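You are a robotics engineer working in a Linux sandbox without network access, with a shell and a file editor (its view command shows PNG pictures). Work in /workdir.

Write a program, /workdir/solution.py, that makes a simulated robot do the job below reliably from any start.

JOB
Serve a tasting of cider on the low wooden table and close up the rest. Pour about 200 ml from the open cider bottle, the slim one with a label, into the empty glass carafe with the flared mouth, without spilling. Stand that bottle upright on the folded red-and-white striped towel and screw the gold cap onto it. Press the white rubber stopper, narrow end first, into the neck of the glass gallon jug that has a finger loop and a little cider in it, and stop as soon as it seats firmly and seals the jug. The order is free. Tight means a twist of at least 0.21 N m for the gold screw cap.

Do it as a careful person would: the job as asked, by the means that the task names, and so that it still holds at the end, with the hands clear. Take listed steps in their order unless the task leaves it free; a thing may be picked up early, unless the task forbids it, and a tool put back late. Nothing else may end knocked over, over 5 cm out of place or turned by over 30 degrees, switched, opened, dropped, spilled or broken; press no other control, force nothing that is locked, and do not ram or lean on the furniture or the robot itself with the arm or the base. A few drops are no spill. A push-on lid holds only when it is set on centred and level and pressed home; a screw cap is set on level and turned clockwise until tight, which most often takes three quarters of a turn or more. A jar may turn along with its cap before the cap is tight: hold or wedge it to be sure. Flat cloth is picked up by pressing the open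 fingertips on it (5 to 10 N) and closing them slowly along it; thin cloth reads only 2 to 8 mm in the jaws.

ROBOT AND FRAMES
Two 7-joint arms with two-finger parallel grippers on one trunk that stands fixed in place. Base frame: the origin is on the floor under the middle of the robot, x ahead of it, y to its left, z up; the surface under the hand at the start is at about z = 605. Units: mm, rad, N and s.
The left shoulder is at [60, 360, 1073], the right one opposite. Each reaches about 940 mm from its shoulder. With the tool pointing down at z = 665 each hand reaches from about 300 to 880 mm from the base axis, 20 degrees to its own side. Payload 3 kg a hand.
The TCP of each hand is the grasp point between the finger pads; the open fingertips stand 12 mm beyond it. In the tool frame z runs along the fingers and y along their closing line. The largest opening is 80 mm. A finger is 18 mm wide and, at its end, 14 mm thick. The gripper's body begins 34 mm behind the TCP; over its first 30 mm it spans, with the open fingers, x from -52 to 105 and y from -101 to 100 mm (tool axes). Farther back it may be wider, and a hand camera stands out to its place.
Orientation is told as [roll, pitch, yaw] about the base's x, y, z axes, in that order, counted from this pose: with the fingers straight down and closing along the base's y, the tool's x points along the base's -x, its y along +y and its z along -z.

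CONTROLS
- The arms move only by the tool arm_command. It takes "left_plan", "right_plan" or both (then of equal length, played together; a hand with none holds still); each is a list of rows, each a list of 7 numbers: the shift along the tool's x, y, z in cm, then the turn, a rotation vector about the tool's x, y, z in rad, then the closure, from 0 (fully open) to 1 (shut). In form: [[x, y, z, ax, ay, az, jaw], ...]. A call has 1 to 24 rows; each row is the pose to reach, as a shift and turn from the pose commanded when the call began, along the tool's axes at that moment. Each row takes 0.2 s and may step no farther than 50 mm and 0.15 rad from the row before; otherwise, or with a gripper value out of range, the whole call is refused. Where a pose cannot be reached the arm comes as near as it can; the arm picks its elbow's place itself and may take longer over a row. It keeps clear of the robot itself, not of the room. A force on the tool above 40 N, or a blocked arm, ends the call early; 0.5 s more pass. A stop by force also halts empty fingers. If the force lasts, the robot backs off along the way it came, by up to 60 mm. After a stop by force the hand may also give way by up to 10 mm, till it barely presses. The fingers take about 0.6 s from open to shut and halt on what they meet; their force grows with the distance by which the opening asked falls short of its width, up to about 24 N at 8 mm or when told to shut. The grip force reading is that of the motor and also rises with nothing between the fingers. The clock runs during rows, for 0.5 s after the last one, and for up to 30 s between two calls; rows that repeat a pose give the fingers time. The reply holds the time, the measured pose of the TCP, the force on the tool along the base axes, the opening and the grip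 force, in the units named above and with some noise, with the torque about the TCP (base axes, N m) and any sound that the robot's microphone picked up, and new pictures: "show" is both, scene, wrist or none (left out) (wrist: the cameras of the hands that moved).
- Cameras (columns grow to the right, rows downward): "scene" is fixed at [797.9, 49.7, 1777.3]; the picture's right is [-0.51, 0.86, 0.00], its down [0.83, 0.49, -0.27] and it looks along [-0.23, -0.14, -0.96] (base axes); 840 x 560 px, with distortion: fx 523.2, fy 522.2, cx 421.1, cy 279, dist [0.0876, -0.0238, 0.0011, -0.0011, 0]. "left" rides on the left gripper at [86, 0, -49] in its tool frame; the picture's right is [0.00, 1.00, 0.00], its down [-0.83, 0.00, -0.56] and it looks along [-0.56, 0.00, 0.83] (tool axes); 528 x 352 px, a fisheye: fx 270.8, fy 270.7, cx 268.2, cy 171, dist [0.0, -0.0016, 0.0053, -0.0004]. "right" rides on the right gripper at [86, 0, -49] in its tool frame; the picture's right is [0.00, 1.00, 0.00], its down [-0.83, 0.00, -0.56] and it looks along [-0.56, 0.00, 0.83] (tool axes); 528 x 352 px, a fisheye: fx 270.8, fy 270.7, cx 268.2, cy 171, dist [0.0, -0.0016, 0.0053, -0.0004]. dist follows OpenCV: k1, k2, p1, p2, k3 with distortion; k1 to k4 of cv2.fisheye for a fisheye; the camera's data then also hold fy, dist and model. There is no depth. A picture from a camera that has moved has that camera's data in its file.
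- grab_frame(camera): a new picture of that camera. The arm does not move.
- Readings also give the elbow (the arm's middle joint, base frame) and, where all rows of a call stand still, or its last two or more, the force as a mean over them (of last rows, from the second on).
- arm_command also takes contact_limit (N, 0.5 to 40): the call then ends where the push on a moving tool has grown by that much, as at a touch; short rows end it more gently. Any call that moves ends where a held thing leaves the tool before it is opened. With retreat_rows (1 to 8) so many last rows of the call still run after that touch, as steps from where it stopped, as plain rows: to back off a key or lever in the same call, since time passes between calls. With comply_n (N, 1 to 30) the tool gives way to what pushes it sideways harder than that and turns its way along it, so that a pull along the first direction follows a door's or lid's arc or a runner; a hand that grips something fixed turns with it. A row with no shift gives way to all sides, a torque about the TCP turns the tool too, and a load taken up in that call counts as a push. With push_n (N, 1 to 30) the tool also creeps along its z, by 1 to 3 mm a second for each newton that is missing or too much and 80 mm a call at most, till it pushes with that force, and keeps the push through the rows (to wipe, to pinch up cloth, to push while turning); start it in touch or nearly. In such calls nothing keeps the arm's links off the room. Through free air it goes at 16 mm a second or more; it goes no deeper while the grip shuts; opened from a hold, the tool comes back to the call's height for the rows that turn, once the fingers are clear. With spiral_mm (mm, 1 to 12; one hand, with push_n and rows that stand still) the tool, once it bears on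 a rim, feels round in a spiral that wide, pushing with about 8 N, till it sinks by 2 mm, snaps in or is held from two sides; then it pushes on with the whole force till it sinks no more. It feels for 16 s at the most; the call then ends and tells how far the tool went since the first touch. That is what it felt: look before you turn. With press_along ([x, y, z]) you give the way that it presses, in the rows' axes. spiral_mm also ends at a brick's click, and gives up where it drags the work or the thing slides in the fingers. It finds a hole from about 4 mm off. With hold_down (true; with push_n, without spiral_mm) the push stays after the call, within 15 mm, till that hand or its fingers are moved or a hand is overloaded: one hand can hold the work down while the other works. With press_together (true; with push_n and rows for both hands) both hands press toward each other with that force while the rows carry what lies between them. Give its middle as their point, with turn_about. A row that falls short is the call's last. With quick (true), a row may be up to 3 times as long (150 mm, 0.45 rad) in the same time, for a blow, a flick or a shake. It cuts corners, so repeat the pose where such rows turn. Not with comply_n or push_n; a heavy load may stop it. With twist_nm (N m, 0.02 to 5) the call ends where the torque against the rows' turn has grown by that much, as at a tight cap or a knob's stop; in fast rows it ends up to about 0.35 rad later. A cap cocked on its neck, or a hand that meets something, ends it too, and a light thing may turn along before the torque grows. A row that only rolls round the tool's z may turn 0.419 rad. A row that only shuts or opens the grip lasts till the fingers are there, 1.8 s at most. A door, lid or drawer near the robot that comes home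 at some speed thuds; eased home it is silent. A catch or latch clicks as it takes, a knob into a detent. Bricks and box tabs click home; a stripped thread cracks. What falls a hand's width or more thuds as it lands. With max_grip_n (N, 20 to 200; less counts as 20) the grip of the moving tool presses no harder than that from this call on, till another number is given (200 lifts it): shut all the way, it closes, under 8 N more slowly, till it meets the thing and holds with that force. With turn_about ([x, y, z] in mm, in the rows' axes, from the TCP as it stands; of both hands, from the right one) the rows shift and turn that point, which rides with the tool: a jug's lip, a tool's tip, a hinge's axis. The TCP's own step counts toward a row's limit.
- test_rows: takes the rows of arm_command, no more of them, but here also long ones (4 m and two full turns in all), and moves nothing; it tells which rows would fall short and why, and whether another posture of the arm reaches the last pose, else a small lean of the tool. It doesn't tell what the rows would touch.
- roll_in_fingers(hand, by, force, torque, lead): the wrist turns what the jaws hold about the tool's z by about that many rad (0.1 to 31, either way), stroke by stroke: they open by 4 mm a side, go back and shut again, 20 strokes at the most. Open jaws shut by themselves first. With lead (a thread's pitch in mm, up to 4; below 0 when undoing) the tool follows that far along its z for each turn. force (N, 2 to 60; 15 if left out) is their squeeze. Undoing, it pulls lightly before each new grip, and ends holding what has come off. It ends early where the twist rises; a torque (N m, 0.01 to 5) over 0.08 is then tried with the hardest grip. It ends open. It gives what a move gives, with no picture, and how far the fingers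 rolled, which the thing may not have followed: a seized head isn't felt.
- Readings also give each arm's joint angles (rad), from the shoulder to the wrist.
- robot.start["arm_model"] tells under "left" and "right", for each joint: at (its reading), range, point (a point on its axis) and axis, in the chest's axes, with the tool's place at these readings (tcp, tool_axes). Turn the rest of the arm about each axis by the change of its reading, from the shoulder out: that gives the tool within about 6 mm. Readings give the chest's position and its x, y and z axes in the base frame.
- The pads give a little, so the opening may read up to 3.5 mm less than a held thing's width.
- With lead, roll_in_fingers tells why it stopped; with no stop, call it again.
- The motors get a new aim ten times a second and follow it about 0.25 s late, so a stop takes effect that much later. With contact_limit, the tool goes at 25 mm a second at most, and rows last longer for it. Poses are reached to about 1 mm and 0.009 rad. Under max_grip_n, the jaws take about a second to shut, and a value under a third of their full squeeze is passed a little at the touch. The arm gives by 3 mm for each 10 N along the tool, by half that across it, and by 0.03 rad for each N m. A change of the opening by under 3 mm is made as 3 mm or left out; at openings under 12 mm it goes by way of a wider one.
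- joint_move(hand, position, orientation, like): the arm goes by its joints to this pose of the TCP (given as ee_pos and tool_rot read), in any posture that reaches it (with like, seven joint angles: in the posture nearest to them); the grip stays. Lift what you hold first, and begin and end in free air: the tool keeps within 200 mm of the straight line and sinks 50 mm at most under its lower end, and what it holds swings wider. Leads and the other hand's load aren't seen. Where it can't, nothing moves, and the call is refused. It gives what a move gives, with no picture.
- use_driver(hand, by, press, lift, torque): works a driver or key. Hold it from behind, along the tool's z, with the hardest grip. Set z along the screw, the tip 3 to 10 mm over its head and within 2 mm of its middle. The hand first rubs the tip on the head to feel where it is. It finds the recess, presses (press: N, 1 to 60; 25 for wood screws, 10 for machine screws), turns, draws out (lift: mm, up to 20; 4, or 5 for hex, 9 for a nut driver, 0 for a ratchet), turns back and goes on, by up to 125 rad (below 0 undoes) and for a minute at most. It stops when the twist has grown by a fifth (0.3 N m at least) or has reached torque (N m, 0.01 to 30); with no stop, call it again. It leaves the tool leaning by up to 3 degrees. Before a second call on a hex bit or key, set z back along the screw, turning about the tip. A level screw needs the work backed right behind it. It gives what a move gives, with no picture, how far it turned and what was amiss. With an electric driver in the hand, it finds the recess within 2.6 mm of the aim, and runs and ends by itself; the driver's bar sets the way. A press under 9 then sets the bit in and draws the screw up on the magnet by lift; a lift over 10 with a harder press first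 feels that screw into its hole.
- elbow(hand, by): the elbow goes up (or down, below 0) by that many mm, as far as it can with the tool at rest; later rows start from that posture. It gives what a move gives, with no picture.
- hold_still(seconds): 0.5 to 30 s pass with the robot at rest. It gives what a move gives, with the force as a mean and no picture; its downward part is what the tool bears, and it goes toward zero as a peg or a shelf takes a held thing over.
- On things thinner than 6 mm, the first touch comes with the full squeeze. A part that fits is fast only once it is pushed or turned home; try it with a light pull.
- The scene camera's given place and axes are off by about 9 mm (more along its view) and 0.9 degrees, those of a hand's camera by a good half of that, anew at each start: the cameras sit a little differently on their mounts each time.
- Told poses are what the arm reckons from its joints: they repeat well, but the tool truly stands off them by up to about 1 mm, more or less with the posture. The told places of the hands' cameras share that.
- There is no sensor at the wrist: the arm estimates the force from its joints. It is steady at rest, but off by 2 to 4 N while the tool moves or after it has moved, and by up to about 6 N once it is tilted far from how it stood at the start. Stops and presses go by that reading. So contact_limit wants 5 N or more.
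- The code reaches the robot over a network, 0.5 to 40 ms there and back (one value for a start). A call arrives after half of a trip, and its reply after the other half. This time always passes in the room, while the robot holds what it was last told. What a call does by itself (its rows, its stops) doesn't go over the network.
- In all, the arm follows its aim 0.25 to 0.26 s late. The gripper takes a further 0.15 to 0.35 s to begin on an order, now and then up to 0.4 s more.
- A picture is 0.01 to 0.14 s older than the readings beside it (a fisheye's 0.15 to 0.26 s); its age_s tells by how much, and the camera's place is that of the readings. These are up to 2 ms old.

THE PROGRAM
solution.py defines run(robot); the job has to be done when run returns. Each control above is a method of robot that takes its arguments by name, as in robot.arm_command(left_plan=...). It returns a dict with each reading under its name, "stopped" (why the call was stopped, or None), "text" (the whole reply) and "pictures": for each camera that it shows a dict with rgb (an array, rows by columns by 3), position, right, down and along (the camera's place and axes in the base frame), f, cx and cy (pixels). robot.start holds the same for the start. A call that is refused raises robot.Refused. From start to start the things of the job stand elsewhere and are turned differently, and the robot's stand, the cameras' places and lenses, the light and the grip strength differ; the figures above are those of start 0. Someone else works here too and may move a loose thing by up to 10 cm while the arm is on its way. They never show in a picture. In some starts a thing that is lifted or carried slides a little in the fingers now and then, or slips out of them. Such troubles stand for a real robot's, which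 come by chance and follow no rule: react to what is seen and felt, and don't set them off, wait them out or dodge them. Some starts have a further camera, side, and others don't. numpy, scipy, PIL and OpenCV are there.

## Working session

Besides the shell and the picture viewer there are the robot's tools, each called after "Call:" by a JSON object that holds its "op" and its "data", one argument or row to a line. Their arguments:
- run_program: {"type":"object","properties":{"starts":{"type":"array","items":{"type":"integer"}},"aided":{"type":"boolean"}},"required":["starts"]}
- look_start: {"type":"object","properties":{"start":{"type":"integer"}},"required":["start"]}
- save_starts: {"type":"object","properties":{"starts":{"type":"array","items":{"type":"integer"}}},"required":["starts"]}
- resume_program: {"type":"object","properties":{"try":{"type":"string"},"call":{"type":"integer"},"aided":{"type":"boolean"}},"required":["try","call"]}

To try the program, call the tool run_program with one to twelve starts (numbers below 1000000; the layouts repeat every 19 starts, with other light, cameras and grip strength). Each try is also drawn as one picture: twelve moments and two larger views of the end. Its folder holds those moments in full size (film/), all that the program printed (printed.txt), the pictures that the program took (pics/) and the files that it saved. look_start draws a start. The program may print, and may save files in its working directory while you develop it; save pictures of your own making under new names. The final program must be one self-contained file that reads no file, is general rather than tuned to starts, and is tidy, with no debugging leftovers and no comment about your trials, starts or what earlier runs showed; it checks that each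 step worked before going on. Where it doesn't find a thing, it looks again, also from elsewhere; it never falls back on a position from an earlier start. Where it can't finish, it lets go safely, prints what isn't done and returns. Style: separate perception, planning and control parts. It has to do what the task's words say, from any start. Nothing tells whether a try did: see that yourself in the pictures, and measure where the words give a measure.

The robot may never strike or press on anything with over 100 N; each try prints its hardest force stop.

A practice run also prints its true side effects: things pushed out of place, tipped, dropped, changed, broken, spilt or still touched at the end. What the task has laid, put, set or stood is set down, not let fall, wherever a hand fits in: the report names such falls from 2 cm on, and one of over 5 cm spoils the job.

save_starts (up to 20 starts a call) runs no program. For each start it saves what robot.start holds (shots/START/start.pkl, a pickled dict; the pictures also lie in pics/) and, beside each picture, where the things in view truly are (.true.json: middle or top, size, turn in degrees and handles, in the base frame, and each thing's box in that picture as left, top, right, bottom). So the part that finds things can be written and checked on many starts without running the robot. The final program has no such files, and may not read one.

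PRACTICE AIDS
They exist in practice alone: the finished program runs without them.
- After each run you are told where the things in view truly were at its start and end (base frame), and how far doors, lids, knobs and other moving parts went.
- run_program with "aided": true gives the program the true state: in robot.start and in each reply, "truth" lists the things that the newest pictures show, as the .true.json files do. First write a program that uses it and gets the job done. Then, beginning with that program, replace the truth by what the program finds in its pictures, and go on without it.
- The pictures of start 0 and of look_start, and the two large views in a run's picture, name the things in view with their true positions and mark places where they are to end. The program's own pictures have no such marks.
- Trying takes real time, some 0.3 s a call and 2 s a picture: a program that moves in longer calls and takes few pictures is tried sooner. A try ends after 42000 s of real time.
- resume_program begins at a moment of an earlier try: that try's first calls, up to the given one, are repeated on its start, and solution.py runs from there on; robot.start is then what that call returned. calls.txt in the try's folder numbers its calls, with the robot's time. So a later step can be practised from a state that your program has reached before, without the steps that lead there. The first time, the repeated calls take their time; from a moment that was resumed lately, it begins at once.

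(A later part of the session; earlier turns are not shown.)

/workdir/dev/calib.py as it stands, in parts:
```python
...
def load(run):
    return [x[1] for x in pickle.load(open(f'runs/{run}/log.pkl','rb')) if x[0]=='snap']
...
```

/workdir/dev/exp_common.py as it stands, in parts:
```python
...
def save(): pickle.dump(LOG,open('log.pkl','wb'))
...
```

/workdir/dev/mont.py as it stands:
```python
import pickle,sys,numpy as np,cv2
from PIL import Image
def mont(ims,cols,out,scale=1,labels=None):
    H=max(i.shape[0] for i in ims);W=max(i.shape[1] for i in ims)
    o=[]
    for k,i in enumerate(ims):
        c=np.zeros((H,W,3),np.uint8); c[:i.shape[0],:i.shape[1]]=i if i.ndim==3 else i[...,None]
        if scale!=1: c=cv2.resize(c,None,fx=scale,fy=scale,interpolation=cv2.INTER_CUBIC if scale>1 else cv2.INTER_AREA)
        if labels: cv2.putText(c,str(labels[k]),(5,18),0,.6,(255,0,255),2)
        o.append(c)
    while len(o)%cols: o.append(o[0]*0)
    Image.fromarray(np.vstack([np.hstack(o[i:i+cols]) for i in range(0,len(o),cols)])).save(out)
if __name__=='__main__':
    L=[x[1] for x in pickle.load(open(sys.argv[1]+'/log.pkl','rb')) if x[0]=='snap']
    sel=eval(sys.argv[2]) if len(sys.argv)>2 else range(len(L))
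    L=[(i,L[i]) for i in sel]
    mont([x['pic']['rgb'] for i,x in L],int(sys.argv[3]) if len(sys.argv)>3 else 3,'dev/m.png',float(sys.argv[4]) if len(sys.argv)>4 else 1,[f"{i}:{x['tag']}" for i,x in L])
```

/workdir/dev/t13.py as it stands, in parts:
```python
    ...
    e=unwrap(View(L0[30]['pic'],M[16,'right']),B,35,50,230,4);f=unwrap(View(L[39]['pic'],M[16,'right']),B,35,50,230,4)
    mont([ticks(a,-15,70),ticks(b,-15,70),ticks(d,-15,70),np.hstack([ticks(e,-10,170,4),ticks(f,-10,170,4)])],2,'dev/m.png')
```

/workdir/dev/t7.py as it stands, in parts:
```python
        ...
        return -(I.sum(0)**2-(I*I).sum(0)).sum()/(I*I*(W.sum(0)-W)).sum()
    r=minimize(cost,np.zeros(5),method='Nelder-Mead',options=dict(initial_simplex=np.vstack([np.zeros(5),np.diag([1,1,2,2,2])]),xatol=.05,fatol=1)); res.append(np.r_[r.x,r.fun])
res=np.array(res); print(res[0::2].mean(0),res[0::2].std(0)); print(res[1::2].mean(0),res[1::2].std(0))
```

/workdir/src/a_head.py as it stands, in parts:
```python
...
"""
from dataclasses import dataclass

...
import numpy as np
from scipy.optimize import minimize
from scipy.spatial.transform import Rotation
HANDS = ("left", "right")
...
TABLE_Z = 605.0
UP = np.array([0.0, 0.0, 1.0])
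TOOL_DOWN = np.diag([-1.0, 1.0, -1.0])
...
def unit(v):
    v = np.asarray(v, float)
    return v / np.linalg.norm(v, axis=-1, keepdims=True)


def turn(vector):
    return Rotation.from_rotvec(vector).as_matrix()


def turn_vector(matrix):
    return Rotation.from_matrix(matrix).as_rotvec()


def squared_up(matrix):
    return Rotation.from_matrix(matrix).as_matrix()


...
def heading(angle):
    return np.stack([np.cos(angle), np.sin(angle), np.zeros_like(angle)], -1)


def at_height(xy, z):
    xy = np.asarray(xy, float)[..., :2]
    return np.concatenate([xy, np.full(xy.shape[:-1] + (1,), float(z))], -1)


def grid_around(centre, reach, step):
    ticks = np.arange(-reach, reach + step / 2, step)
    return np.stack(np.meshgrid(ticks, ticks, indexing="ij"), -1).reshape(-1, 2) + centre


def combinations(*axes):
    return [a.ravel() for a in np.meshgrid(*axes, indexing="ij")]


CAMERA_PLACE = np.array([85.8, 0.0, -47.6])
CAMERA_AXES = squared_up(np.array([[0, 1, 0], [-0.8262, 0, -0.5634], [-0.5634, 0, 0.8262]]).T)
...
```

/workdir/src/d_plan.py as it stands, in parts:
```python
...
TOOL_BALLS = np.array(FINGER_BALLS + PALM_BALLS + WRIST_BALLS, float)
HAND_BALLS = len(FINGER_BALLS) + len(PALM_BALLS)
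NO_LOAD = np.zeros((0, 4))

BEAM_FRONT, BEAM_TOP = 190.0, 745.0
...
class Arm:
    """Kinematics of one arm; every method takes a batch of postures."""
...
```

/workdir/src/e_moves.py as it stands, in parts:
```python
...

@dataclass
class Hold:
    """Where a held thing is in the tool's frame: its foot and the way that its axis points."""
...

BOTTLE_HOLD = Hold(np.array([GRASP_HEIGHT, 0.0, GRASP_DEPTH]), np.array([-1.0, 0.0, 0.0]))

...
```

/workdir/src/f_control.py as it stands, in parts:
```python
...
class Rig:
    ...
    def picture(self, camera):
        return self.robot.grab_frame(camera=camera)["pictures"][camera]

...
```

```bash
cd /workdir && cat > dev/t15.py <<'E'
import numpy as np
from scipy.optimize import least_squares
np.set_printoptions(precision=1,suppress=True,linewidth=200)
Z=np.array([6,170,182,200,220,240,250,280.]); Rr=np.array([37,37,34.5,29,21,15,14,14])-2.7
z=np.arange(6.5,280); r=np.interp(z,Z,Rr)
def vol(th,h):
    s=-r[-1]+((280-z)*np.cos(th)+h)/np.sin(th); c=np.clip(s/r,-1,1)
    return (r*r*(np.pi-np.arccos(c)+c*np.sqrt(1-c*c))).sum()/1e3
V0=np.pi*34.3**2*(163-6)/1e3
H=np.arange(-30,40,.5)
def head(th,V): return np.interp(V,[vol(th,h) for h in H],H)
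def sim(T,TH,p,V0=V0):
    V=V0; out=[];t=np.arange(T[0],T[-1],.1); th=np.radians(np.interp(t+.35,T,TH))
    for a in th: V-=.1*p[0]*max(head(a,V)-p[1],0)**p[2]; out.append(V0-V)
    return np.interp(T,t,out)
if __name__=='__main__':
    print(V0,[(a,round(vol(np.radians(a),0))) for a in range(72,94,2)])
    F=np.load('dev/flow.npy')[:-1]; ok=F[:,0]>70; Vm=6.45*(F[:,6]-2.8)
    for p2 in(1,1.5,2,2.5):
        f=least_squares(lambda p:(sim(F[:,0],F[:,1],[*p,p2])-Vm)[ok],[.3,2],diff_step=1e-2); print(p2,f.x.round(3).tolist(),np.std(f.fun))
    s=sim(F[:,0],F[:,1],[*f.x,p2]); print(np.c_[F[:,:2],Vm,s,[head(np.radians(a),V0-v) for a,v in zip(F[:,1],s)]][::3])
E
python3 dev/t15.py
```

```text
580.2802175404313 [(72, 721), (74, 705), (76, 682), (78, 651), (80, 605), (82, 539), (84, 460), (86, 377), (88, 292), (90, 210), (92, 134)]
1 [0.522, -4.986] 6.577893649001248
1.5 [0.097, -9.145] 6.571198999290344
2 [0.015, -13.433] 6.568078523595259
2.5 [0.002, -17.768] 6.566282913837468
[[ 57.5  79.6 162.5   0.2  -3.1]
 [ 59.6  80.2 185.1   4.6  -2. ]
 [ 62.   82.  381.8  11.7   2.3]
 [ 64.1  82.8  20.6  20.1   3.7]
 [ 66.3  83.  381.8  30.3   3.5]
 [ 68.5  83.8  94.8  42.4   4.8]
 [ 70.6  84.   52.9  53.    4.6]
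 [ 72.8  85.3  78.7  67.1   7.2]
 [ 74.9  84.9  98.   78.7   5.3]
 [ 77.1  86.2  85.1  91.6   8. ]
 [ 79.2  86.1 107.7 104.9   6.8]
 [ 81.4  86.1 114.2 117.4   6. ]
 [ 83.7  87.  130.3 132.2   7.4]
 [ 85.8  86.9 140.  145.6   6.4]
 [ 88.   87.  152.9 157.6   5.9]]
```

```bash
cd /workdir
cat dev/t8.py | head -20; python3 - <<'E'
import pickle,numpy as np
np.set_printoptions(precision=3,suppress=True,linewidth=200)
from scipy.spatial.transform import Rotation as R
for s in range(20):
    st=pickle.load(open(f'/workdir/shots/{s}/start.pkl','rb'))
    for h in('left',):
        p=st['pictures'][h]; T=R.from_euler('xyz',st[h+'_tool_rot']).as_matrix()@np.diag([-1,1,-1])
        print(s,p['rgb'].shape,p['f'],p['cx'],p['cy'],p['dist'],T.T@(p['position']-st[h+'_ee_pos']),T.T@p['along'],st['chest position'],st['left_ee_pos'],st['right_ee_pos'])
E
python3 - <<'E'
import pickle
L=pickle.load(open('/workdir/runs/005_start0/log.pkl','rb'))
x=[l[1] for l in L if l[0]=='snap']; print([(a['tag'],a['cam']) for a in x]); print(x[0].keys(), x[0].get('state',{}).keys())
E
```

```text
from fing import *
import json
E,M=pickle.load(open('dev/fing.pkl','rb'))
def truth(s):
    T={}
    for c in('scene','left','right'):
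        for t in json.load(open(f'shots/{s}/pics/000_{c}.true.json'))['things']: T[t['name']]=np.array(t['centre'][:2])
    return dict(bottle=T['dry cider bottle'],carafe=T['carafe'],jug=T['gallon jug with bung'],towel=T['folded tea towel'])
def ortho(v,c,W,H,k=2.6):
    r,z=np.meshgrid(np.arange(-W,W,1/k),np.arange(H,-10,-1/k)); d=v.p[:2]-c; D=np.linalg.norm(d); d=d/D; n=np.array([-d[1],d[0]])
    xy=c+(r*r/D)[...,None]*d+(r*np.sqrt(1-(r/D)**2))[...,None]*n
    im=cv2.remap(v.rgb,v.project(np.dstack([xy,z+605])).astype(np.float32),None,cv2.INTER_CUBIC)
    for zz in range(0,H,10):
        y=int((H-zz)*k); cv2.line(im,(0,y),(12 if zz%50==0 else 5,y),(255,255,0)); cv2.line(im,(int(W*k)-2,y),(int(W*k)+2,y),(255,0,0))
        if zz%50==0: cv2.putText(im,str(zz),(14,y+4),0,.4,(255,255,0))
    for rr in range(-80,81,10):
        for y in range(0,im.shape[0],26): cv2.circle(im,(int((W+rr)*k),y),0,(255,0,255))
    return im
if __name__=='__main__':
    ims=[]
0 (352, 528, 3) 270.8 268.2 171.0 [ 0.    -0.002  0.005 -0.   ] [ 85.4   0.  -47.1] [-0.564 -0.001  0.826] [-0.2, 0.1, 1072.9] [606.1, 188.8, 1163.4] [453.1, -279.8, 1108.4]
1 (352, 528, 3) 270.8 268.2 171.0 [ 0.    -0.002  0.005 -0.   ] [ 85.995  -0.172 -47.528] [-0.564  0.001  0.826] [-0.1, -0.1, 1072.9] [540.3, 151.1, 1158.4] [547.0, -307.6, 1108.4]
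2 (352, 528, 3) 270.8 268.2 171.0 [ 0.    -0.002  0.005 -0.   ] [ 85.5   0.  -47.4] [-0.562  0.     0.827] [-0.1, -0.1, 1073.1] [525.5, 305.8, 1123.4] [537.0, -202.6, 1168.1]
3 (352, 528, 3) 270.8 268.2 171.0 [ 0.    -0.002  0.005 -0.   ] [ 85.7    -0.171 -47.5  ] [-0.563 -0.001  0.826] [-0.1, 0.2, 1073.0] [472.9, 214.5, 1150.9] [554.7, -169.6, 1124.6]
4 (352, 528, 3) 270.8 268.2 171.0 [ 0.    -0.002  0.005 -0.   ] [ 85.605   0.    -47.471] [-0.561  0.001  0.828] [0.1, 0.1, 1072.9] [520.9, 291.3, 1171.3] [603.8, -232.0, 1176.4]
5 (352, 528, 3) 270.8 268.2 171.0 [ 0.    -0.002  0.005 -0.   ] [ 85.8  -0.1 -47.4] [-0.562  0.     0.827] [0.0, 0.1, 1073.1] [597.5, 313.0, 1150.0] [619.0, -203.1, 1124.8]
6 (352, 528, 3) 270.8 268.2 171.0 [ 0.    -0.002  0.005 -0.   ] [ 85.5   0.2 -47.4] [-0.562 -0.001  0.827] [0.1, 0.0, 1073.1] [332.8, 43.9, 1152.6] [446.7, -358.4, 1180.9]
7 (352, 528, 3) 270.8 268.2 171.0 [ 0.    -0.002  0.005 -0.   ] [ 85.705   0.1   -47.672] [-0.562 -0.001  0.827] [-0.0, -0.0, 1073.3] [514.0, 207.6, 1152.9] [568.1, -272.4, 1159.3]
8 (352, 528, 3) 270.8 268.2 171.0 [ 0.    -0.002  0.005 -0.   ] [ 85.7     0.205 -47.301] [-0.562 -0.     0.827] [-0.1, -0.0, 1073.0] [569.8, 186.8, 1154.9] [603.5, -299.6, 1122.9]
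9 (352, 528, 3) 270.8 268.2 171.0 [ 0.    -0.002  0.005 -0.   ] [ 85.8     0.076 -47.4  ] [-0.563 -0.001  0.827] [-0.1, 0.1, 1073.1] [540.0, 146.8, 1164.8] [584.2, -380.5, 1094.3]
10 (352, 528, 3) 270.8 268.2 171.0 [ 0.    -0.002  0.005 -0.   ] [ 85.8   0.  -47.4] [-0.562 -0.     0.827] [0.2, -0.1, 1073.0] [589.2, 335.3, 1097.3] [642.1, -172.6, 1101.4]
11 (352, 528, 3) 270.8 268.2 171.0 [ 0.    -0.002  0.005 -0.   ] [ 85.405   0.1   -47.471] [-0.562 -0.001  0.827] [-0.1, -0.0, 1073.1] [482.2, 180.0, 1160.3] [624.1, -245.0, 1164.4]
12 (352, 528, 3) 270.8 268.2 171.0 [ 0.    -0.002  0.005 -0.   ] [ 85.399  -0.371 -47.7  ] [-0.562  0.001  0.827] [-0.0, 0.0, 1073.2] [543.5, 149.1, 1088.4] [467.1, -296.9, 1173.7]
13 (352, 528, 3) 270.8 268.2 171.0 [ 0.    -0.002  0.005 -0.   ] [ 85.795   0.129 -47.229] [-0.564 -0.001  0.826] [-0.2, 0.0, 1072.9] [445.4, 289.1, 1147.9] [579.2, -150.4, 1139.4]
14 (352, 528, 3) 270.8 268.2 171.0 [ 0.    -0.002  0.005 -0.   ] [ 85.2    0.03 -47.5 ] [-0.563  0.002  0.826] [-0.1, -0.1, 1072.9] [555.0, 197.0, 1100.3] [525.4, -221.5, 1148.9]
15 (352, 528, 3) 270.8 268.2 171.0 [ 0.    -0.002  0.005 -0.   ] [ 85.5   0.  -47.2] [-0.561  0.     0.828] [0.0, -0.1, 1073.1] [487.1, 294.7, 1100.6] [492.0, -151.6, 1194.4]
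16 (352, 528, 3) 270.8 268.2 171.0 [ 0.    -0.002  0.005 -0.   ] [ 85.6  -0.1 -47.3] [-0.562 -0.001  0.827] [-0.1, -0.2, 1072.9] [555.1, 352.8, 1174.5] [487.6, -162.0, 1102.7]
17 (352, 528, 3) 270.8 268.2 171.0 [ 0.    -0.002  0.005 -0.   ] [ 85.6    -0.271 -47.4  ] [-0.562  0.     0.827] [0.2, -0.0, 1072.9] [571.2, 271.2, 1146.4] [491.2, -245.3, 1094.5]
18 (352, 528, 3) 270.8 268.2 171.0 [ 0.    -0.002  0.005 -0.   ] [ 85.6  -0.2 -47.6] [-0.562 -0.001  0.827] [-0.0, -0.1, 1072.9] [473.1, 239.5, 1165.2] [492.4, -225.0, 1169.3]
19 (352, 528, 3) 270.8 268.2 171.0 [ 0.    -0.002  0.005 -0.   ] [ 85.7  -0.1 -47.3] [-0.563 -0.     0.827] [0.0, 0.1, 1072.9] [633.9, 164.9, 1108.0] [474.5, -203.1, 1174.6]
[('sv0', 'left'), ('sv1', 'left'), ('sv2', 'left'), ('sv3', 'left'), ('sv4', 'left'), ('sv0', 'right'), ('sv1', 'right'), ('sv2', 'right'), ('sv3', 'right'), ('sv4', 'right'), ('scene', 'scene')]
dict_keys(['tag', 'cam', 'pic', 'truth', 'state']) dict_keys(['stopped', 'text', 'clock', 'left_ee_pos', 'left_tool_rot', 'left_wrist_force', 'left_ft_torque', 'left_grip_width', 'left_grip_force', 'left_joint angles', 'left_elbow', 'right_ee_pos', 'right_tool_rot', 'right_wrist_force', 'right_ft_torque', 'right_grip_width', 'right_grip_force', 'right_joint angles', 'right_elbow', "left joints allow a turn about the tool's z of", 'chest position', 'chest axes'])
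```

```bash
cd /workdir && cat > src/b_shapes.py <<'E'
# ----------------------------------------------------------------------------------------------
# The things of the job
# ----------------------------------------------------------------------------------------------

class Shape:
    """A round thing: its (height, radius) profile and the (height, radius, samples) rings that show."""

    def __init__(self, profile, rings, spacing=10.0, opaque=False):
        self.heights, self.radii = np.array(profile, float).T
        self.height, self.radius = self.heights[-1], self.radii.max()
        self.rings, self.opaque = rings, opaque
        self.levels = np.arange(self.heights[0] + spacing / 2, self.height, spacing)

    def radius_at(self, height):
        return np.interp(height, self.heights, self.radii)

    def outline(self, eye):
        """Edge points, their outward directions and weights, for eyes given in the thing's own frame."""
        bearing, distance = np.arctan2(eye[:, 1:2], eye[:, :1]), np.hypot(eye[:, :1], eye[:, 1:2]) + 1e-6
        radius = self.radius_at(self.levels)
        slope = (self.radius_at(self.levels + 2) - self.radius_at(self.levels - 2)) / 4
        facing = np.clip((radius - slope * (self.levels - eye[:, 2:])) / distance, -1, 1)
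        parts = []
        for side in (1, -1):
            out = heading(bearing + side * np.arccos(facing))
            parts.append((out * radius[:, None] + np.outer(self.levels, UP), out - np.outer(slope, UP),
                          np.sqrt(1 - facing ** 2)))
        for height, ring, count in self.rings:
            around = (np.arange(count) + 0.5) * 2 * np.pi / count
            points = heading(bearing + around) * ring + height * UP
            face_on = (eye[:, 2:] - height) * (height - self.height / 2) > 0
            shown = face_on | (np.cos(around) * distance > ring) | (not self.opaque)
            parts.append((points, np.cross(heading(bearing + around + np.pi / 2), points - eye[:, None]), shown))
        points, outward, weights = (np.concatenate(column, 1) for column in zip(*parts))
        return points, unit(outward), weights


SHAPES = {
    "bottle": Shape([(3, 37), (170, 37), (182, 34.5), (200, 29), (220, 21), (240, 15), (250, 14), (280, 14)],
                    [(280, 13, 12), (2, 36, 16)]),
    "carafe": Shape([(3, 48), (115, 48), (140, 41), (160, 33), (180, 27), (195, 26.5), (210, 28), (250, 36.5)],
                    [(250, 36, 32), (2, 47, 16)]),
    "jug": Shape([(3, 78), (175, 78), (200, 69), (230, 45), (255, 25), (270, 20.5), (305, 20.5)],
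                 [(305, 19, 12), (4, 75, 24)]),
    "carboy": Shape([(20, 120), (300, 120), (345, 96), (370, 35), (430, 32)],
                    [(22, 112, 24), (110, 120, 24), (183, 120, 24), (256, 120, 24)], 20.0),
    "stopper": Shape([(0, 15.5), (33.5, 20)], [(33.5, 20, 24), (0, 15.5, 24)], 6.0, opaque=True),
    "cap": Shape([(0, 16), (16, 16)], [(16, 16, 24), (0, 16, 24)], 4.0, opaque=True),
}
# Upright cylinders, as (radius, height), that enclose each thing.
ENVELOPES = {
    "bottle": [(37, 200), (29, 235), (17, 285)],
    "carafe": [(49, 160), (38, 250)],
    "jug": [(82, 290), (40, 326)],
    "carboy": [(128, 375), (45, 445)],
    "stopper": [(20, 34)],
    "cap": [(16, 16)],
    "towel": [(112, 18)],
}
GLASSWARE = ("bottle", "carafe", "jug", "carboy")
TOWEL_SIDE, TOWEL_HEIGHT = 160.0, 17.0


@dataclass
class Stance:
    """Where a round thing is, in the base frame or a tool's: its foot and the way that its axis points."""
    foot: np.ndarray
    axis: np.ndarray

    def point(self, height):
        return self.foot + np.multiply.outer(height, self.axis)

    def balls(self, shape):
        heights = np.linspace(min(25.0, shape.height / 2), shape.height - 8, 1 + int(shape.height // 30))
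        return np.c_[self.point(heights), shape.radius_at(heights) + 3]


def standing(xy, z=TABLE_Z):
    return Stance(at_height(xy, z), UP)


E
cat > src/c_perception.py <<'E'
# ----------------------------------------------------------------------------------------------
# Perception
# ----------------------------------------------------------------------------------------------

NO_BALLS = np.zeros((0, 4))
FIELD_OF_VIEW = 1.04      # rad off the axis; the corners beyond it are dark
TABLE_AREA = (290.0, 1090.0, -500.0, 400.0)
TABLE_MIDDLE = (420.0, 860.0, -260.0, 220.0)
WOOD, GOLD, WHITE, RED = range(4)

# Straight edges of the open finger at +y, from end to end in the tool's frame, bright side to the right.
FINGER_EDGES = np.array([
    [9.24, -47.68, 10.50, 9.41, -47.71, -3.70], [9.04, -46.53, -4.57, -8.99, -46.21, -4.81],
    [7.22, -37.89, 11.71, 7.26, -47.59, 11.85], [9.27, -52.81, -3.72, 9.54, -52.55, 9.90],
    [11.65, -62.61, -21.19, 9.86, -53.62, -4.73], [-8.31, -46.07, -3.93, -8.63, -53.65, -18.25],
    [10.78, -63.32, -30.68, 10.92, -63.20, -21.07]]).reshape(-1, 2, 3)


def area_grid(area, step):
    return np.stack(np.meshgrid(np.arange(*area[:2], step), np.arange(*area[2:], step), indexing="ij"), -1)


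def blurred(image, sigma):
    return cv2.GaussianBlur(image, (0, 0), sigma)


def sample(image, pixels):
    """The image's values at any array of (column, row) places; zero outside."""
    flat = pixels.reshape(-1, 2).astype(np.float32)
    padded = np.concatenate([flat, np.zeros((-len(flat) % 1024, 2), np.float32)]).reshape(-1, 1024, 2)
    values = cv2.remap(image, padded, None, cv2.INTER_LINEAR)
    return values.reshape(-1, *image.shape[2:])[:len(flat)].reshape(pixels.shape[:-1] + image.shape[2:])


def ramp(values, low, high):
    return np.clip((values - low) / (high - low), 0, 1)


def finger_balls(opening):
    """Balls in the tool's frame that cover the hand as its own camera sees it."""
    finger = [(0, 5, 6, 12), (0, 5, -5, 12), (0, 14, -14, 14), (0, 20, -27, 15)]
    return np.array([(x, side * (opening / 2 + y), z, radius) for x, y, z, radius in finger for side in (1, -1)]
                    + [(0, y, -64, 36) for y in (-100, -70, -35, 0, 35, 70, 100)], float)


def placed(balls, place, axes):
    return np.c_[place + balls[:, :3] @ axes.T, balls[:, 3]]


class View:
    """A picture of a hand camera. Balls that stand for the arms hide what lies behind them."""

    def __init__(self, picture, mount=np.zeros(6), wood=np.zeros(2), balls=NO_BALLS):
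        self.picture, self.wood, self.balls = picture, wood, balls
        self.rgb = picture["rgb"].astype(np.float32)
        self.focal, self.centre = np.array([picture["f"], picture["fy"]]), np.array([picture["cx"], picture["cy"]])
        self.told_axes = squared_up(np.c_[picture["right"], picture["down"], picture["along"]])
        self.mounted(mount)

    def mounted(self, mount):
        """Correct the told pose by a shift and a turn along the camera's own axes."""
        self.mount = mount
        self.eye, self.axes = self.picture["position"] + self.told_axes @ mount[:3], self.told_axes @ turn(mount[3:])
        return self

    def in_tool_frame(self):
        right, down, along = CAMERA_AXES.T
        return View(dict(self.picture, position=CAMERA_PLACE, right=right, down=down, along=along), self.mount, self.wood)

    def stretch(self, angle):
        return np.polyval([*self.picture["dist"][3::-1], 1.0], angle ** 2)

    def project(self, points):
        local = (points - self.eye) @ self.axes
        across = np.hypot(local[..., 0], local[..., 1]) + 1e-9
        angle = np.arctan2(across, local[..., 2])
        return local[..., :2] * (angle * self.stretch(np.minimum(angle, 1.3)) / across)[..., None] * self.focal + self.centre

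    def depth_behind(self, balls):
        """How far the camera sees, for every fourth pixel."""
        rows, columns = np.mgrid[:self.rgb.shape[0]:4, :self.rgb.shape[1]:4]
        flat = (np.stack([columns, rows], -1) - self.centre) / self.focal
        bent = np.linalg.norm(flat, axis=-1, keepdims=True) + 1e-9
        angle = bent / self.stretch(bent)
        rays = np.concatenate([flat / bent * np.sin(angle), np.cos(angle)], -1) @ self.axes.T
        offsets = balls[:, :3] - self.eye
        along = rays @ offsets.T
        inside = balls[:, 3] ** 2 - (offsets ** 2).sum(1) + along ** 2
        front = along - np.sqrt(np.maximum(inside, 0))
        depth = np.where((inside > 0) & (front > 0), front, 5000.0).min(-1, initial=5000.0)
        depth[angle[..., 0] > FIELD_OF_VIEW] = 0
        return depth.astype(np.float32)

    @cached_property
    def depth(self):
        return self.depth_behind(self.balls)

    def shows(self, points, pixels, depth=None):
        """1 for the points that are in plain sight, else 0."""
        nearness = 1 / np.maximum(self.depth if depth is None else depth, 1) - 1
        return (sample(nearness, pixels / 4) + 1) * np.linalg.norm(points - self.eye, axis=-1) < 1

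    @cached_property
    def edges(self):
        """Edge direction as a doubled angle, with a length near 1 on any clear edge."""
        smooth = blurred(np.sqrt(self.rgb), 0.7)
        across, down = cv2.Sobel(smooth, -1, 1, 0), cv2.Sobel(smooth, -1, 0, 1)
        parts = [across ** 2 - down ** 2, 2 * across * down, across ** 2 + down ** 2]
        tensor = blurred(np.dstack([part.sum(2) for part in parts]), 0.7)
        return tensor[..., :2] / (tensor[..., 2:] + 6 * np.median(tensor[..., 2]) + 1e-6)

    @cached_property
    def wide_edges(self):
        return blurred(self.edges, 1.5)

    @cached_property
    def tint(self):
        """Log ratios of red to green and of green to blue, less those of the table's wood."""
        light = np.log(blurred(self.rgb, 0.8) + 4)
        return (light[..., :2] - light[..., 1:] - self.wood).astype(np.float32)

    @cached_property
    def colours(self):
        """How much each pixel looks like wood, gold, white and red."""
        red, yellow = self.tint[..., 0], self.tint[..., 1]
        return np.dstack([ramp(np.hypot(red, 0.6 * yellow), 0.17, 0.1),
                          ramp(yellow, 0.2, 0.45),
                          ramp(-red - yellow, 0.17, 0.3) * ramp(self.rgb.mean(2), 30, 60),
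                          ramp(red - yellow, 0.25, 0.55) * ramp(red, 0.1, 0.3)]).astype(np.float32)


def about_the_tcp(change):
    """A camera mount that is turned about the TCP, not about the lens."""
    pivot = -CAMERA_AXES.T @ CAMERA_PLACE
    return np.r_[change[:3] + pivot - turn(change[3:]) @ pivot, change[3:]]


def mount_from_fingers(views):
    """The mount that lays the edges of the open fingers onto their mean picture."""
    ends = np.concatenate([FINGER_EDGES, FINGER_EDGES[:, ::-1] * [1, -1, 1]])
    points = (ends[:, :1] + (ends[:, 1:] - ends[:, :1]) * np.linspace(0.12, 0.88, 12)[:, None]).reshape(-1, 3)
    onward = points + np.repeat(0.1 * unit(ends[:, 1] - ends[:, 0]), 12, axis=0)
    whiteness = np.mean([np.sqrt(view.rgb.min(2)) for view in views], 0)
    camera, scale = views[0].in_tool_frame(), np.array([1, 1, 1, 0.003, 0.003, 0.003])

    def misfit(change, slopes):
        pixels = camera.mounted(about_the_tcp(change * scale)).project(points)
        along = unit(camera.project(onward) - pixels)
        down, across = (map_coordinates(slope, pixels.T[::-1], order=1) for slope in slopes)
        rise = down * along[:, 0] - across * along[:, 1]
        return 2e-4 * change[3:] @ change[3:] - np.mean(np.sign(rise) * np.sqrt(np.abs(rise) + 0.05))

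    shifts, slopes = np.arange(-12, 13, 1.5), np.gradient(blurred(whiteness, 3))
    guesses = np.stack(combinations(shifts, shifts, [-6, 0, 6], [0], [0], [0]), 1)
    change = min(guesses, key=lambda guess: misfit(guess, slopes))
    for sigma in (2, 0.9):
        change = minimize(misfit, change, (np.gradient(blurred(whiteness, sigma)),), "Powell",
                          options=dict(xtol=1e-2, ftol=1e-5)).x
    return about_the_tcp(change * scale)


def mount_from_grain(views, mount):
    """The mount, tilted about the TCP till the table's grain agrees between the views."""
    table, grains, seen = at_height(area_grid(TABLE_AREA, 3.0), TABLE_Z).reshape(-1, 3), [], 0
    for view in views:
        far = cv2.resize(view.depth, view.rgb.shape[1::-1]) > 4000
        bare = cv2.erode((far & (view.colours[..., WOOD] > 0.1)).astype(np.float32), np.ones((11, 11)))
        light = np.log(view.rgb.mean(2) + 8)
        grain = blurred(light, 1.0) - blurred(light, 3.0)
        grains.append(np.dstack([np.tanh(grain / (2.2 * np.median(np.abs(grain[bare > 0])))) * bare, bare]))
        seen = seen + sample(bare, view.mounted(mount).project(table))
    table = table[seen > 1.5]

    def tilted(milliradians):
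        tilt = about_the_tcp(np.r_[0, 0, 0, milliradians / 1000, 0])
        return np.r_[tilt[:3] + turn(tilt[3:]) @ mount[:3], turn_vector(turn(tilt[3:]) @ turn(mount[3:]))]

    def discord(milliradians):
        grain, bare = np.array([sample(image, view.mounted(tilted(milliradians)).project(table))
                                for view, image in zip(views, grains)]).transpose(2, 0, 1)
        return -(grain.sum(0) ** 2 - (grain ** 2).sum(0)).sum() / ((grain ** 2 * (bare.sum(0) - bare)).sum() + 1e-6)

    guess = min(grid_around(0, 16, 4.0), key=discord)
    simplex = guess + np.array([[0, 0], [2, 0], [0, 2]])
    return tilted(minimize(discord, guess, method="Nelder-Mead", options=dict(initial_simplex=simplex, xatol=0.1, fatol=1)).x)


def calibrate(views):
    """A camera's mount and its tint of wood, from views of the table with the fingers open."""
    middle = at_height(area_grid(TABLE_MIDDLE, 10.0), TABLE_Z)
    wood = np.median(np.concatenate([sample(view.tint, view.project(middle))[view.shows(middle, view.project(middle))]
                                     for view in views]), 0)
    views = [View(view.picture, wood=wood, balls=view.balls) for view in views]
    return mount_from_grain(views, mount_from_fingers(views)), wood


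def outline_match(views, shape, feet, frames=None, wide=False):
    """For each foot, how well the shape's outline lies on edges, and in how many views' worth it shows."""
    match, shown, whole = 0.0, 0.0, 0.0
    for view in views:
        if frames is None:
            points, outward, weights = shape.outline(view.eye - feet)
        else:
            points, outward, weights = shape.outline(((view.eye - feet)[:, None] @ frames)[:, 0])
            points, outward = points @ frames.transpose(0, 2, 1), outward @ frames.transpose(0, 2, 1)
        points = points + feet[:, None]
        pixels = view.project(points)
        across, down = np.moveaxis(view.project(points + 0.2 * outward) - pixels, -1, 0)
        edges = sample(view.wide_edges if wide else view.edges, pixels)
        agreement = (edges[..., 0] * (across ** 2 - down ** 2) + edges[..., 1] * 2 * across * down) / (across ** 2 + down ** 2 + 1e-12)
        visible = weights * view.shows(points, pixels)
        match, shown, whole = match + (agreement * visible).sum(1), shown + visible.sum(1), whole + weights.sum(1)
    return match / (shown + 0.15 * whole), len(views) * shown / whole


E
sed -i 's/^from dataclasses import dataclass/from dataclasses import dataclass\nfrom functools import cached_property/; s/^from scipy.optimize import minimize/from scipy.ndimage import map_coordinates\nfrom scipy.optimize import minimize/' src/a_head.py
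python3 - <<'E'
import re
p='/workdir/src/e_moves.py'; s=open(p).read()
s=s[:s.index('@dataclass')]+s[s.index('BOTTLE_HOLD ='):]
open(p,'w').write(s.replace('Hold(','Stance('))
p='/workdir/src/d_plan.py'; s=open(p).read()
open(p,'w').write(s.replace('NO_LOAD = np.zeros((0, 4))\n','').replace('NO_LOAD','NO_BALLS'))
p='/workdir/dev/exp_common.py'; s=open(p).read()
open(p,'w').write(s.replace('NO_LOAD','NO_BALLS'))
E
cat > dev/lib.py <<'E'
import sys,glob,pickle,json,time,os
sys.path.insert(0,'/workdir/dev'); os.chdir('/workdir')
for _f in sorted(glob.glob('/workdir/src/[a-z]_*.py')): exec(compile(open(_f).read(),_f,'exec'))
from mont import mont
np.set_printoptions(precision=2,suppress=True,linewidth=200)
RUNS={s:(f'004_start{s}' if s in(2,4) else f'005_start{s}' if s<14 else f'006_start{s}') for s in range(19)}
def load(run): return [x[1] for x in pickle.load(open(f'runs/{run}/log.pkl','rb')) if x[0]=='snap']
START=pickle.load(open('shots/16/start.pkl','rb')); ARMS={h:Arm(START,h) for h in HANDS}
def truth(s):
    T={}
    for c in('scene','left','right'):
        for t in json.load(open(f'shots/{s}/pics/000_{c}.true.json'))['things']: T[t['name']]=np.array(t['centre'][:2])
    return dict(bottle=T['dry cider bottle'],carafe=T['carafe'],jug=T['gallon jug with bung'],towel=T['folded tea towel'])
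def blockers(x):
    st=x['state']; h=x['cam']; out=[]
    for k in HANDS:
        X,r=ARMS[k].balls(np.array(st[k+'_joint angles'])); b=np.c_[X[0],r]; out.append(b[len(TOOL_BALLS):] if k==h else b)
    R=Rotation.from_euler('xyz',st[h+'_tool_rot']).as_matrix()@TOOL_DOWN
    return np.vstack(out+[placed(finger_balls(st[h+'_grip_width']),np.array(st[h+'_ee_pos']),R)])
CAL=pickle.load(open('dev/cal.pkl','rb')) if os.path.exists('dev/cal.pkl') else {}
def mkview(x,s): return View(x['pic'],*CAL[s,x['cam']],blockers(x))
def views(s): return [mkview(x,s) for x in load(RUNS[s]) if x['tag'].startswith('sv')]
E
cat > dev/u1.py <<'E'
from lib import *
M=pickle.load(open('dev/fing.pkl','rb'))[1]; C={}
for s in range(19):
    for h in HANDS:
        V=[View(x['pic'],balls=blockers(x)) for x in load(RUNS[s]) if x['cam']==h and x['tag'].startswith('sv')]
        t=time.time(); C[s,h]=calibrate(V); print(s,h,(C[s,h][0]-M[s,h])*[1,1,1,1e3,1e3,1e3],C[s,h][1],round(time.time()-t,1),flush=True)
pickle.dump(C,open('dev/cal.pkl','wb'))
E
python3 dev/u1.py
```

```text
0 left [ 0.03 -0.14  0.06 -1.7  -0.32 -0.02] [0.11 0.18] 2.5
0 right [-0.14 -0.31  0.13 -3.38  0.62 -0.91] [0.12 0.21] 2.2
1 left [-0.07 -0.11  0.08 -1.34  0.29 -0.45] [0.15 0.25] 2.2
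1 right [ 0.16 -0.37  0.33 -3.86 -1.12  0.67] [0.17 0.26] 2.1
2 left [ 0.09 -0.12  0.06 -1.52 -0.69  0.12] [0.11 0.2 ] 2.1
2 right [ 0.03 -0.07  0.03 -0.89 -0.18  0.12] [0.1  0.19] 1.9
3 left [-0.   -0.15  0.1  -1.92 -0.04 -0.02] [0.14 0.2 ] 2.2
3 right [-0.05 -0.25  0.15 -2.83  0.35 -0.05] [0.12 0.21] 2.0
4 left [-0.05 -0.17  0.07 -2.16  0.27 -0.32] [0.17 0.24] 2.1
4 right [-0.12 -0.23  0.12 -3.    0.45 -0.86] [0.19 0.27] 2.1
5 left [-0.03 -0.07  0.02 -0.99  0.39  0.16] [0.09 0.18] 1.9
5 right [ 0.03 -0.15  0.08 -1.88 -0.07  0.38] [0.1  0.18] 2.0
6 left [ 0.09 -0.21  0.09 -2.4  -0.64  0.26] [0.13 0.25] 2.0
6 right [-0.1  -0.25  0.14 -3.38  0.91 -0.36] [0.13 0.25] 2.0
7 left [ 0.   -0.31  0.17 -3.56  0.09  0.07] [0.11 0.22] 2.1
7 right [ 0.06 -0.42  0.17 -4.74 -0.19  0.44] [0.13 0.24] 2.1
8 left [ 0.09 -0.14  0.06 -1.7  -0.82  0.11] [0.15 0.23] 2.0
8 right [-0.01 -0.2   0.08 -2.36  0.48  0.44] [0.16 0.24] 2.0
9 left [-0.04 -0.13  0.04 -1.79  0.12 -0.25] [0.13 0.19] 2.1
9 right [-0.13 -0.34  0.2  -4.28  1.08 -0.52] [0.14 0.2 ] 2.1
10 left [-0.06 -0.2   0.09 -2.51  0.6  -0.06] [0.08 0.17] 2.2
10 right [-0.02 -0.23  0.14 -3.    0.03 -0.09] [0.1 0.2] 2.3
11 left [ 0.03 -0.24  0.1  -2.66 -0.12  0.2 ] [0.14 0.21] 2.0
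11 right [-0.06 -0.39  0.2  -4.68  0.67  0.01] [0.12 0.22] 1.9
12 left [ 0.07 -0.1   0.03 -1.13 -0.79  0.05] [0.14 0.2 ] 2.1
12 right [ 0.07 -0.2   0.09 -2.56 -0.7   0.19] [0.11 0.18] 1.9
13 left [-0.05 -0.37  0.19 -4.17  0.47 -0.12] [0.07 0.2 ] 2.0
13 right [-0.09 -0.19  0.11 -2.17  0.43 -0.51] [0.1 0.2] 2.2
14 left [ 0.2  -0.07 -0.03 -0.68 -0.69  0.75] [0.13 0.16] 2.3
14 right [ 0.03 -0.29  0.12 -3.11 -0.21  0.17] [0.17 0.22] 2.3
15 left [ 0.05 -0.13  0.08 -1.77 -0.32  0.22] [0.16 0.24] 2.3
15 right [-0.08 -0.18  0.1  -2.29  0.97  0.05] [0.1  0.22] 2.3
16 left [ 0.05 -0.11  0.04 -1.44 -0.33  0.19] [0.12 0.18] 2.5
16 right [-0.24 -0.3  -0.02 -3.1   0.87 -1.8 ] [0.18 0.24] 2.1
17 left [ 0.04 -0.18  0.07 -2.27 -0.56 -0.04] [0.12 0.2 ] 2.3
17 right [-0.02 -0.28  0.14 -3.42  0.44  0.14] [0.12 0.21] 2.2
18 left [-0.04 -0.26  0.12 -3.24 -0.06 -0.51] [0.15 0.22] 2.3
18 right [-0.01 -0.37  0.19 -4.12  0.07 -0.04] [0.16 0.25] 2.1
```

```bash
cd /workdir && cat > dev/u2.py <<'E'
from lib import *
def agree(v,P,N):
    px=v.project(P); a,d=np.moveaxis(v.project(P+.2*N)-px,-1,0); e=sample(v.edges,px); w=v.shows(P,px)
    return (e[...,0]*(a*a-d*d)+2*e[...,1]*a*d)/(a*a+d*d+1e-12)*w,w*1.
acc={}
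for s in range(19):
    V=views(s); T=truth(s)
    G=area_grid((800,1100,-330,60),7.).reshape(-1,2); sc,_=outline_match(V,SHAPES['carboy'],at_height(G,605),wide=True); p=G[sc.argmax()]; g=grid_around(p,7,1.); f,_=outline_match(V,SHAPES['carboy'],at_height(g,605)); T['carboy']=g[f.argmax()]
    print(s,T['carboy'],sc.max().round(2),f.max().round(2))
    for n in GLASSWARE:
        sh=SHAPES[n]; z,r=np.meshgrid(np.arange(sh.height+40,-10,-1.),np.arange(5,sh.radius+20,1.),indexing='ij'); c=at_height(T[n],605)
        for v in V:
            eye=v.eye-c; b=np.arctan2(eye[1],eye[0]); D=np.hypot(*eye[:2])
            sl=(sh.radius_at(z+2)-sh.radius_at(z-2))/4; fa=np.clip((r-sl*(z-eye[2]))/D,-1,1); w=np.sqrt(1-fa*fa)
            for sg in(1,-1):
                o=heading(b+sg*np.arccos(fa)); a,k=agree(v,c+o*r[...,None]+z[...,None]*UP,o-sl[...,None]*UP); acc[n,0]=acc.get((n,0),0)+np.array([a*w,k*w])
            for an in np.arange(8)*np.pi/4+np.random.rand()*6:
                P=c+heading(b+an)*r[...,None]+z[...,None]*UP; a,k=agree(v,P,unit(np.cross(heading(b+an+np.pi/2),P-v.eye))); acc[n,1]=acc.get((n,1),0)+np.array([a,k])
pickle.dump(acc,open('dev/acc.pkl','wb'))
E
cat > dev/u3.py <<'E'
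from lib import *
acc=pickle.load(open('dev/acc.pkl','rb')); ims=[]
for (n,k),(a,w) in acc.items():
    sh=SHAPES[n]; m=a/(w+5); K=3 if n!='carboy' else 2; im=cv2.applyColorMap(np.clip(m*330+50,0,255).astype(np.uint8),cv2.COLORMAP_INFERNO)[...,::-1]; im=cv2.resize(im,None,fx=K,fy=K,interpolation=cv2.INTER_NEAREST); top=sh.height+40
    for z in range(0,int(top),20): cv2.putText(im,str(z),(0,int((top-z+.5)*K)+4),0,.35,(255,255,255))
    for z in np.arange(0,sh.height,4): cv2.circle(im,(int((sh.radius_at(z)-4.5)*K),int((top-z+.5)*K)),0,(0,255,0))
    ims.append(np.pad(im,((1060-im.shape[0],0),(0,4),(0,0))))
    if k==0: print(n,[(z,int(5+m[int(top-z)-1:int(top-z)+2].mean(0).argmax())) for z in range(10,int(sh.height)+5,10)])
    else:
        from scipy.ndimage import maximum_filter
        i,j=np.nonzero((m==maximum_filter(m,9))&(m>.12)); print('  rings',[(int(top-a),int(b+5),round(float(m[a,b]),2)) for a,b in zip(i,j)])
from PIL import Image; Image.fromarray(np.hstack(ims)).save('dev/m.png')
E
python3 dev/u2.py && python3 dev/u3.py
```

```text
0 [ 971. -120.] 0.31 0.34
1 [ 971. -118.] 0.31 0.35
2 [971. -68.] 0.33 0.38
3 [ 971. -120.] 0.33 0.36
4 [ 970. -120.] 0.29 0.32
5 [920. -69.] 0.34 0.37
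6 [ 969. -120.] 0.31 0.34
7 [ 920. -120.] 0.35 0.39
8 [1019. -120.] 0.32 0.35
9 [ 921. -169.] 0.31 0.34
10 [972. -69.] 0.36 0.4
11 [ 921. -120.] 0.36 0.39
12 [ 969. -170.] 0.34 0.38
13 [920. -70.] 0.33 0.36
14 [ 967. -167.] 0.31 0.34
15 [ 970. -119.] 0.34 0.37
16 [ 973. -124.] 0.34 0.37
17 [ 919. -119.] 0.33 0.36
18 [ 922. -120.] 0.34 0.37
bottle [(10, 37), (20, 37), (30, 37), (40, 37), (50, 37), (60, 37), (70, 37), (80, 37), (90, 37), (100, 32), (110, 32), (120, 32), (130, 32), (140, 33), (150, 34), (160, 34), (170, 34), (180, 32), (190, 32), (200, 28), (210, 24), (220, 21), (230, 18), (240, 15), (250, 13), (260, 13), (270, 14), (280, 14)]
  rings [(278, 14, 0.18), (158, 34, 0.53), (80, 37, 0.18), (45, 38, 0.25), (7, 38, 0.34)]
carafe [(10, 48), (20, 48), (30, 48), (40, 48), (50, 48), (60, 48), (70, 48), (80, 48), (90, 48), (100, 49), (110, 49), (120, 47), (130, 44), (140, 41), (150, 37), (160, 34), (170, 31), (180, 29), (190, 28), (200, 27), (210, 28), (220, 30), (230, 33), (240, 35), (250, 34)]
  rings [(248, 34, 0.78), (204, 27, 0.12), (192, 23, 0.13), (177, 29, 0.13), (121, 48, 0.31), (3, 48, 0.26)]Traceback (most recent call last):
  File "/workdir/dev/u3.py", line 7, in <module>
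    ims.append(np.pad(im,((1060-im.shape[0],0),(0,4),(0,0))))
               ~~~~~~^^^^^^^^^^^^^^^^^^^^^^^^^^^^^^^^^^^^^^^
    pad_width = _as_pairs(pad_width, array.ndim, as_index=True)
    raise ValueError("index can't contain negative values")
ValueError: index can't contain negative values
```

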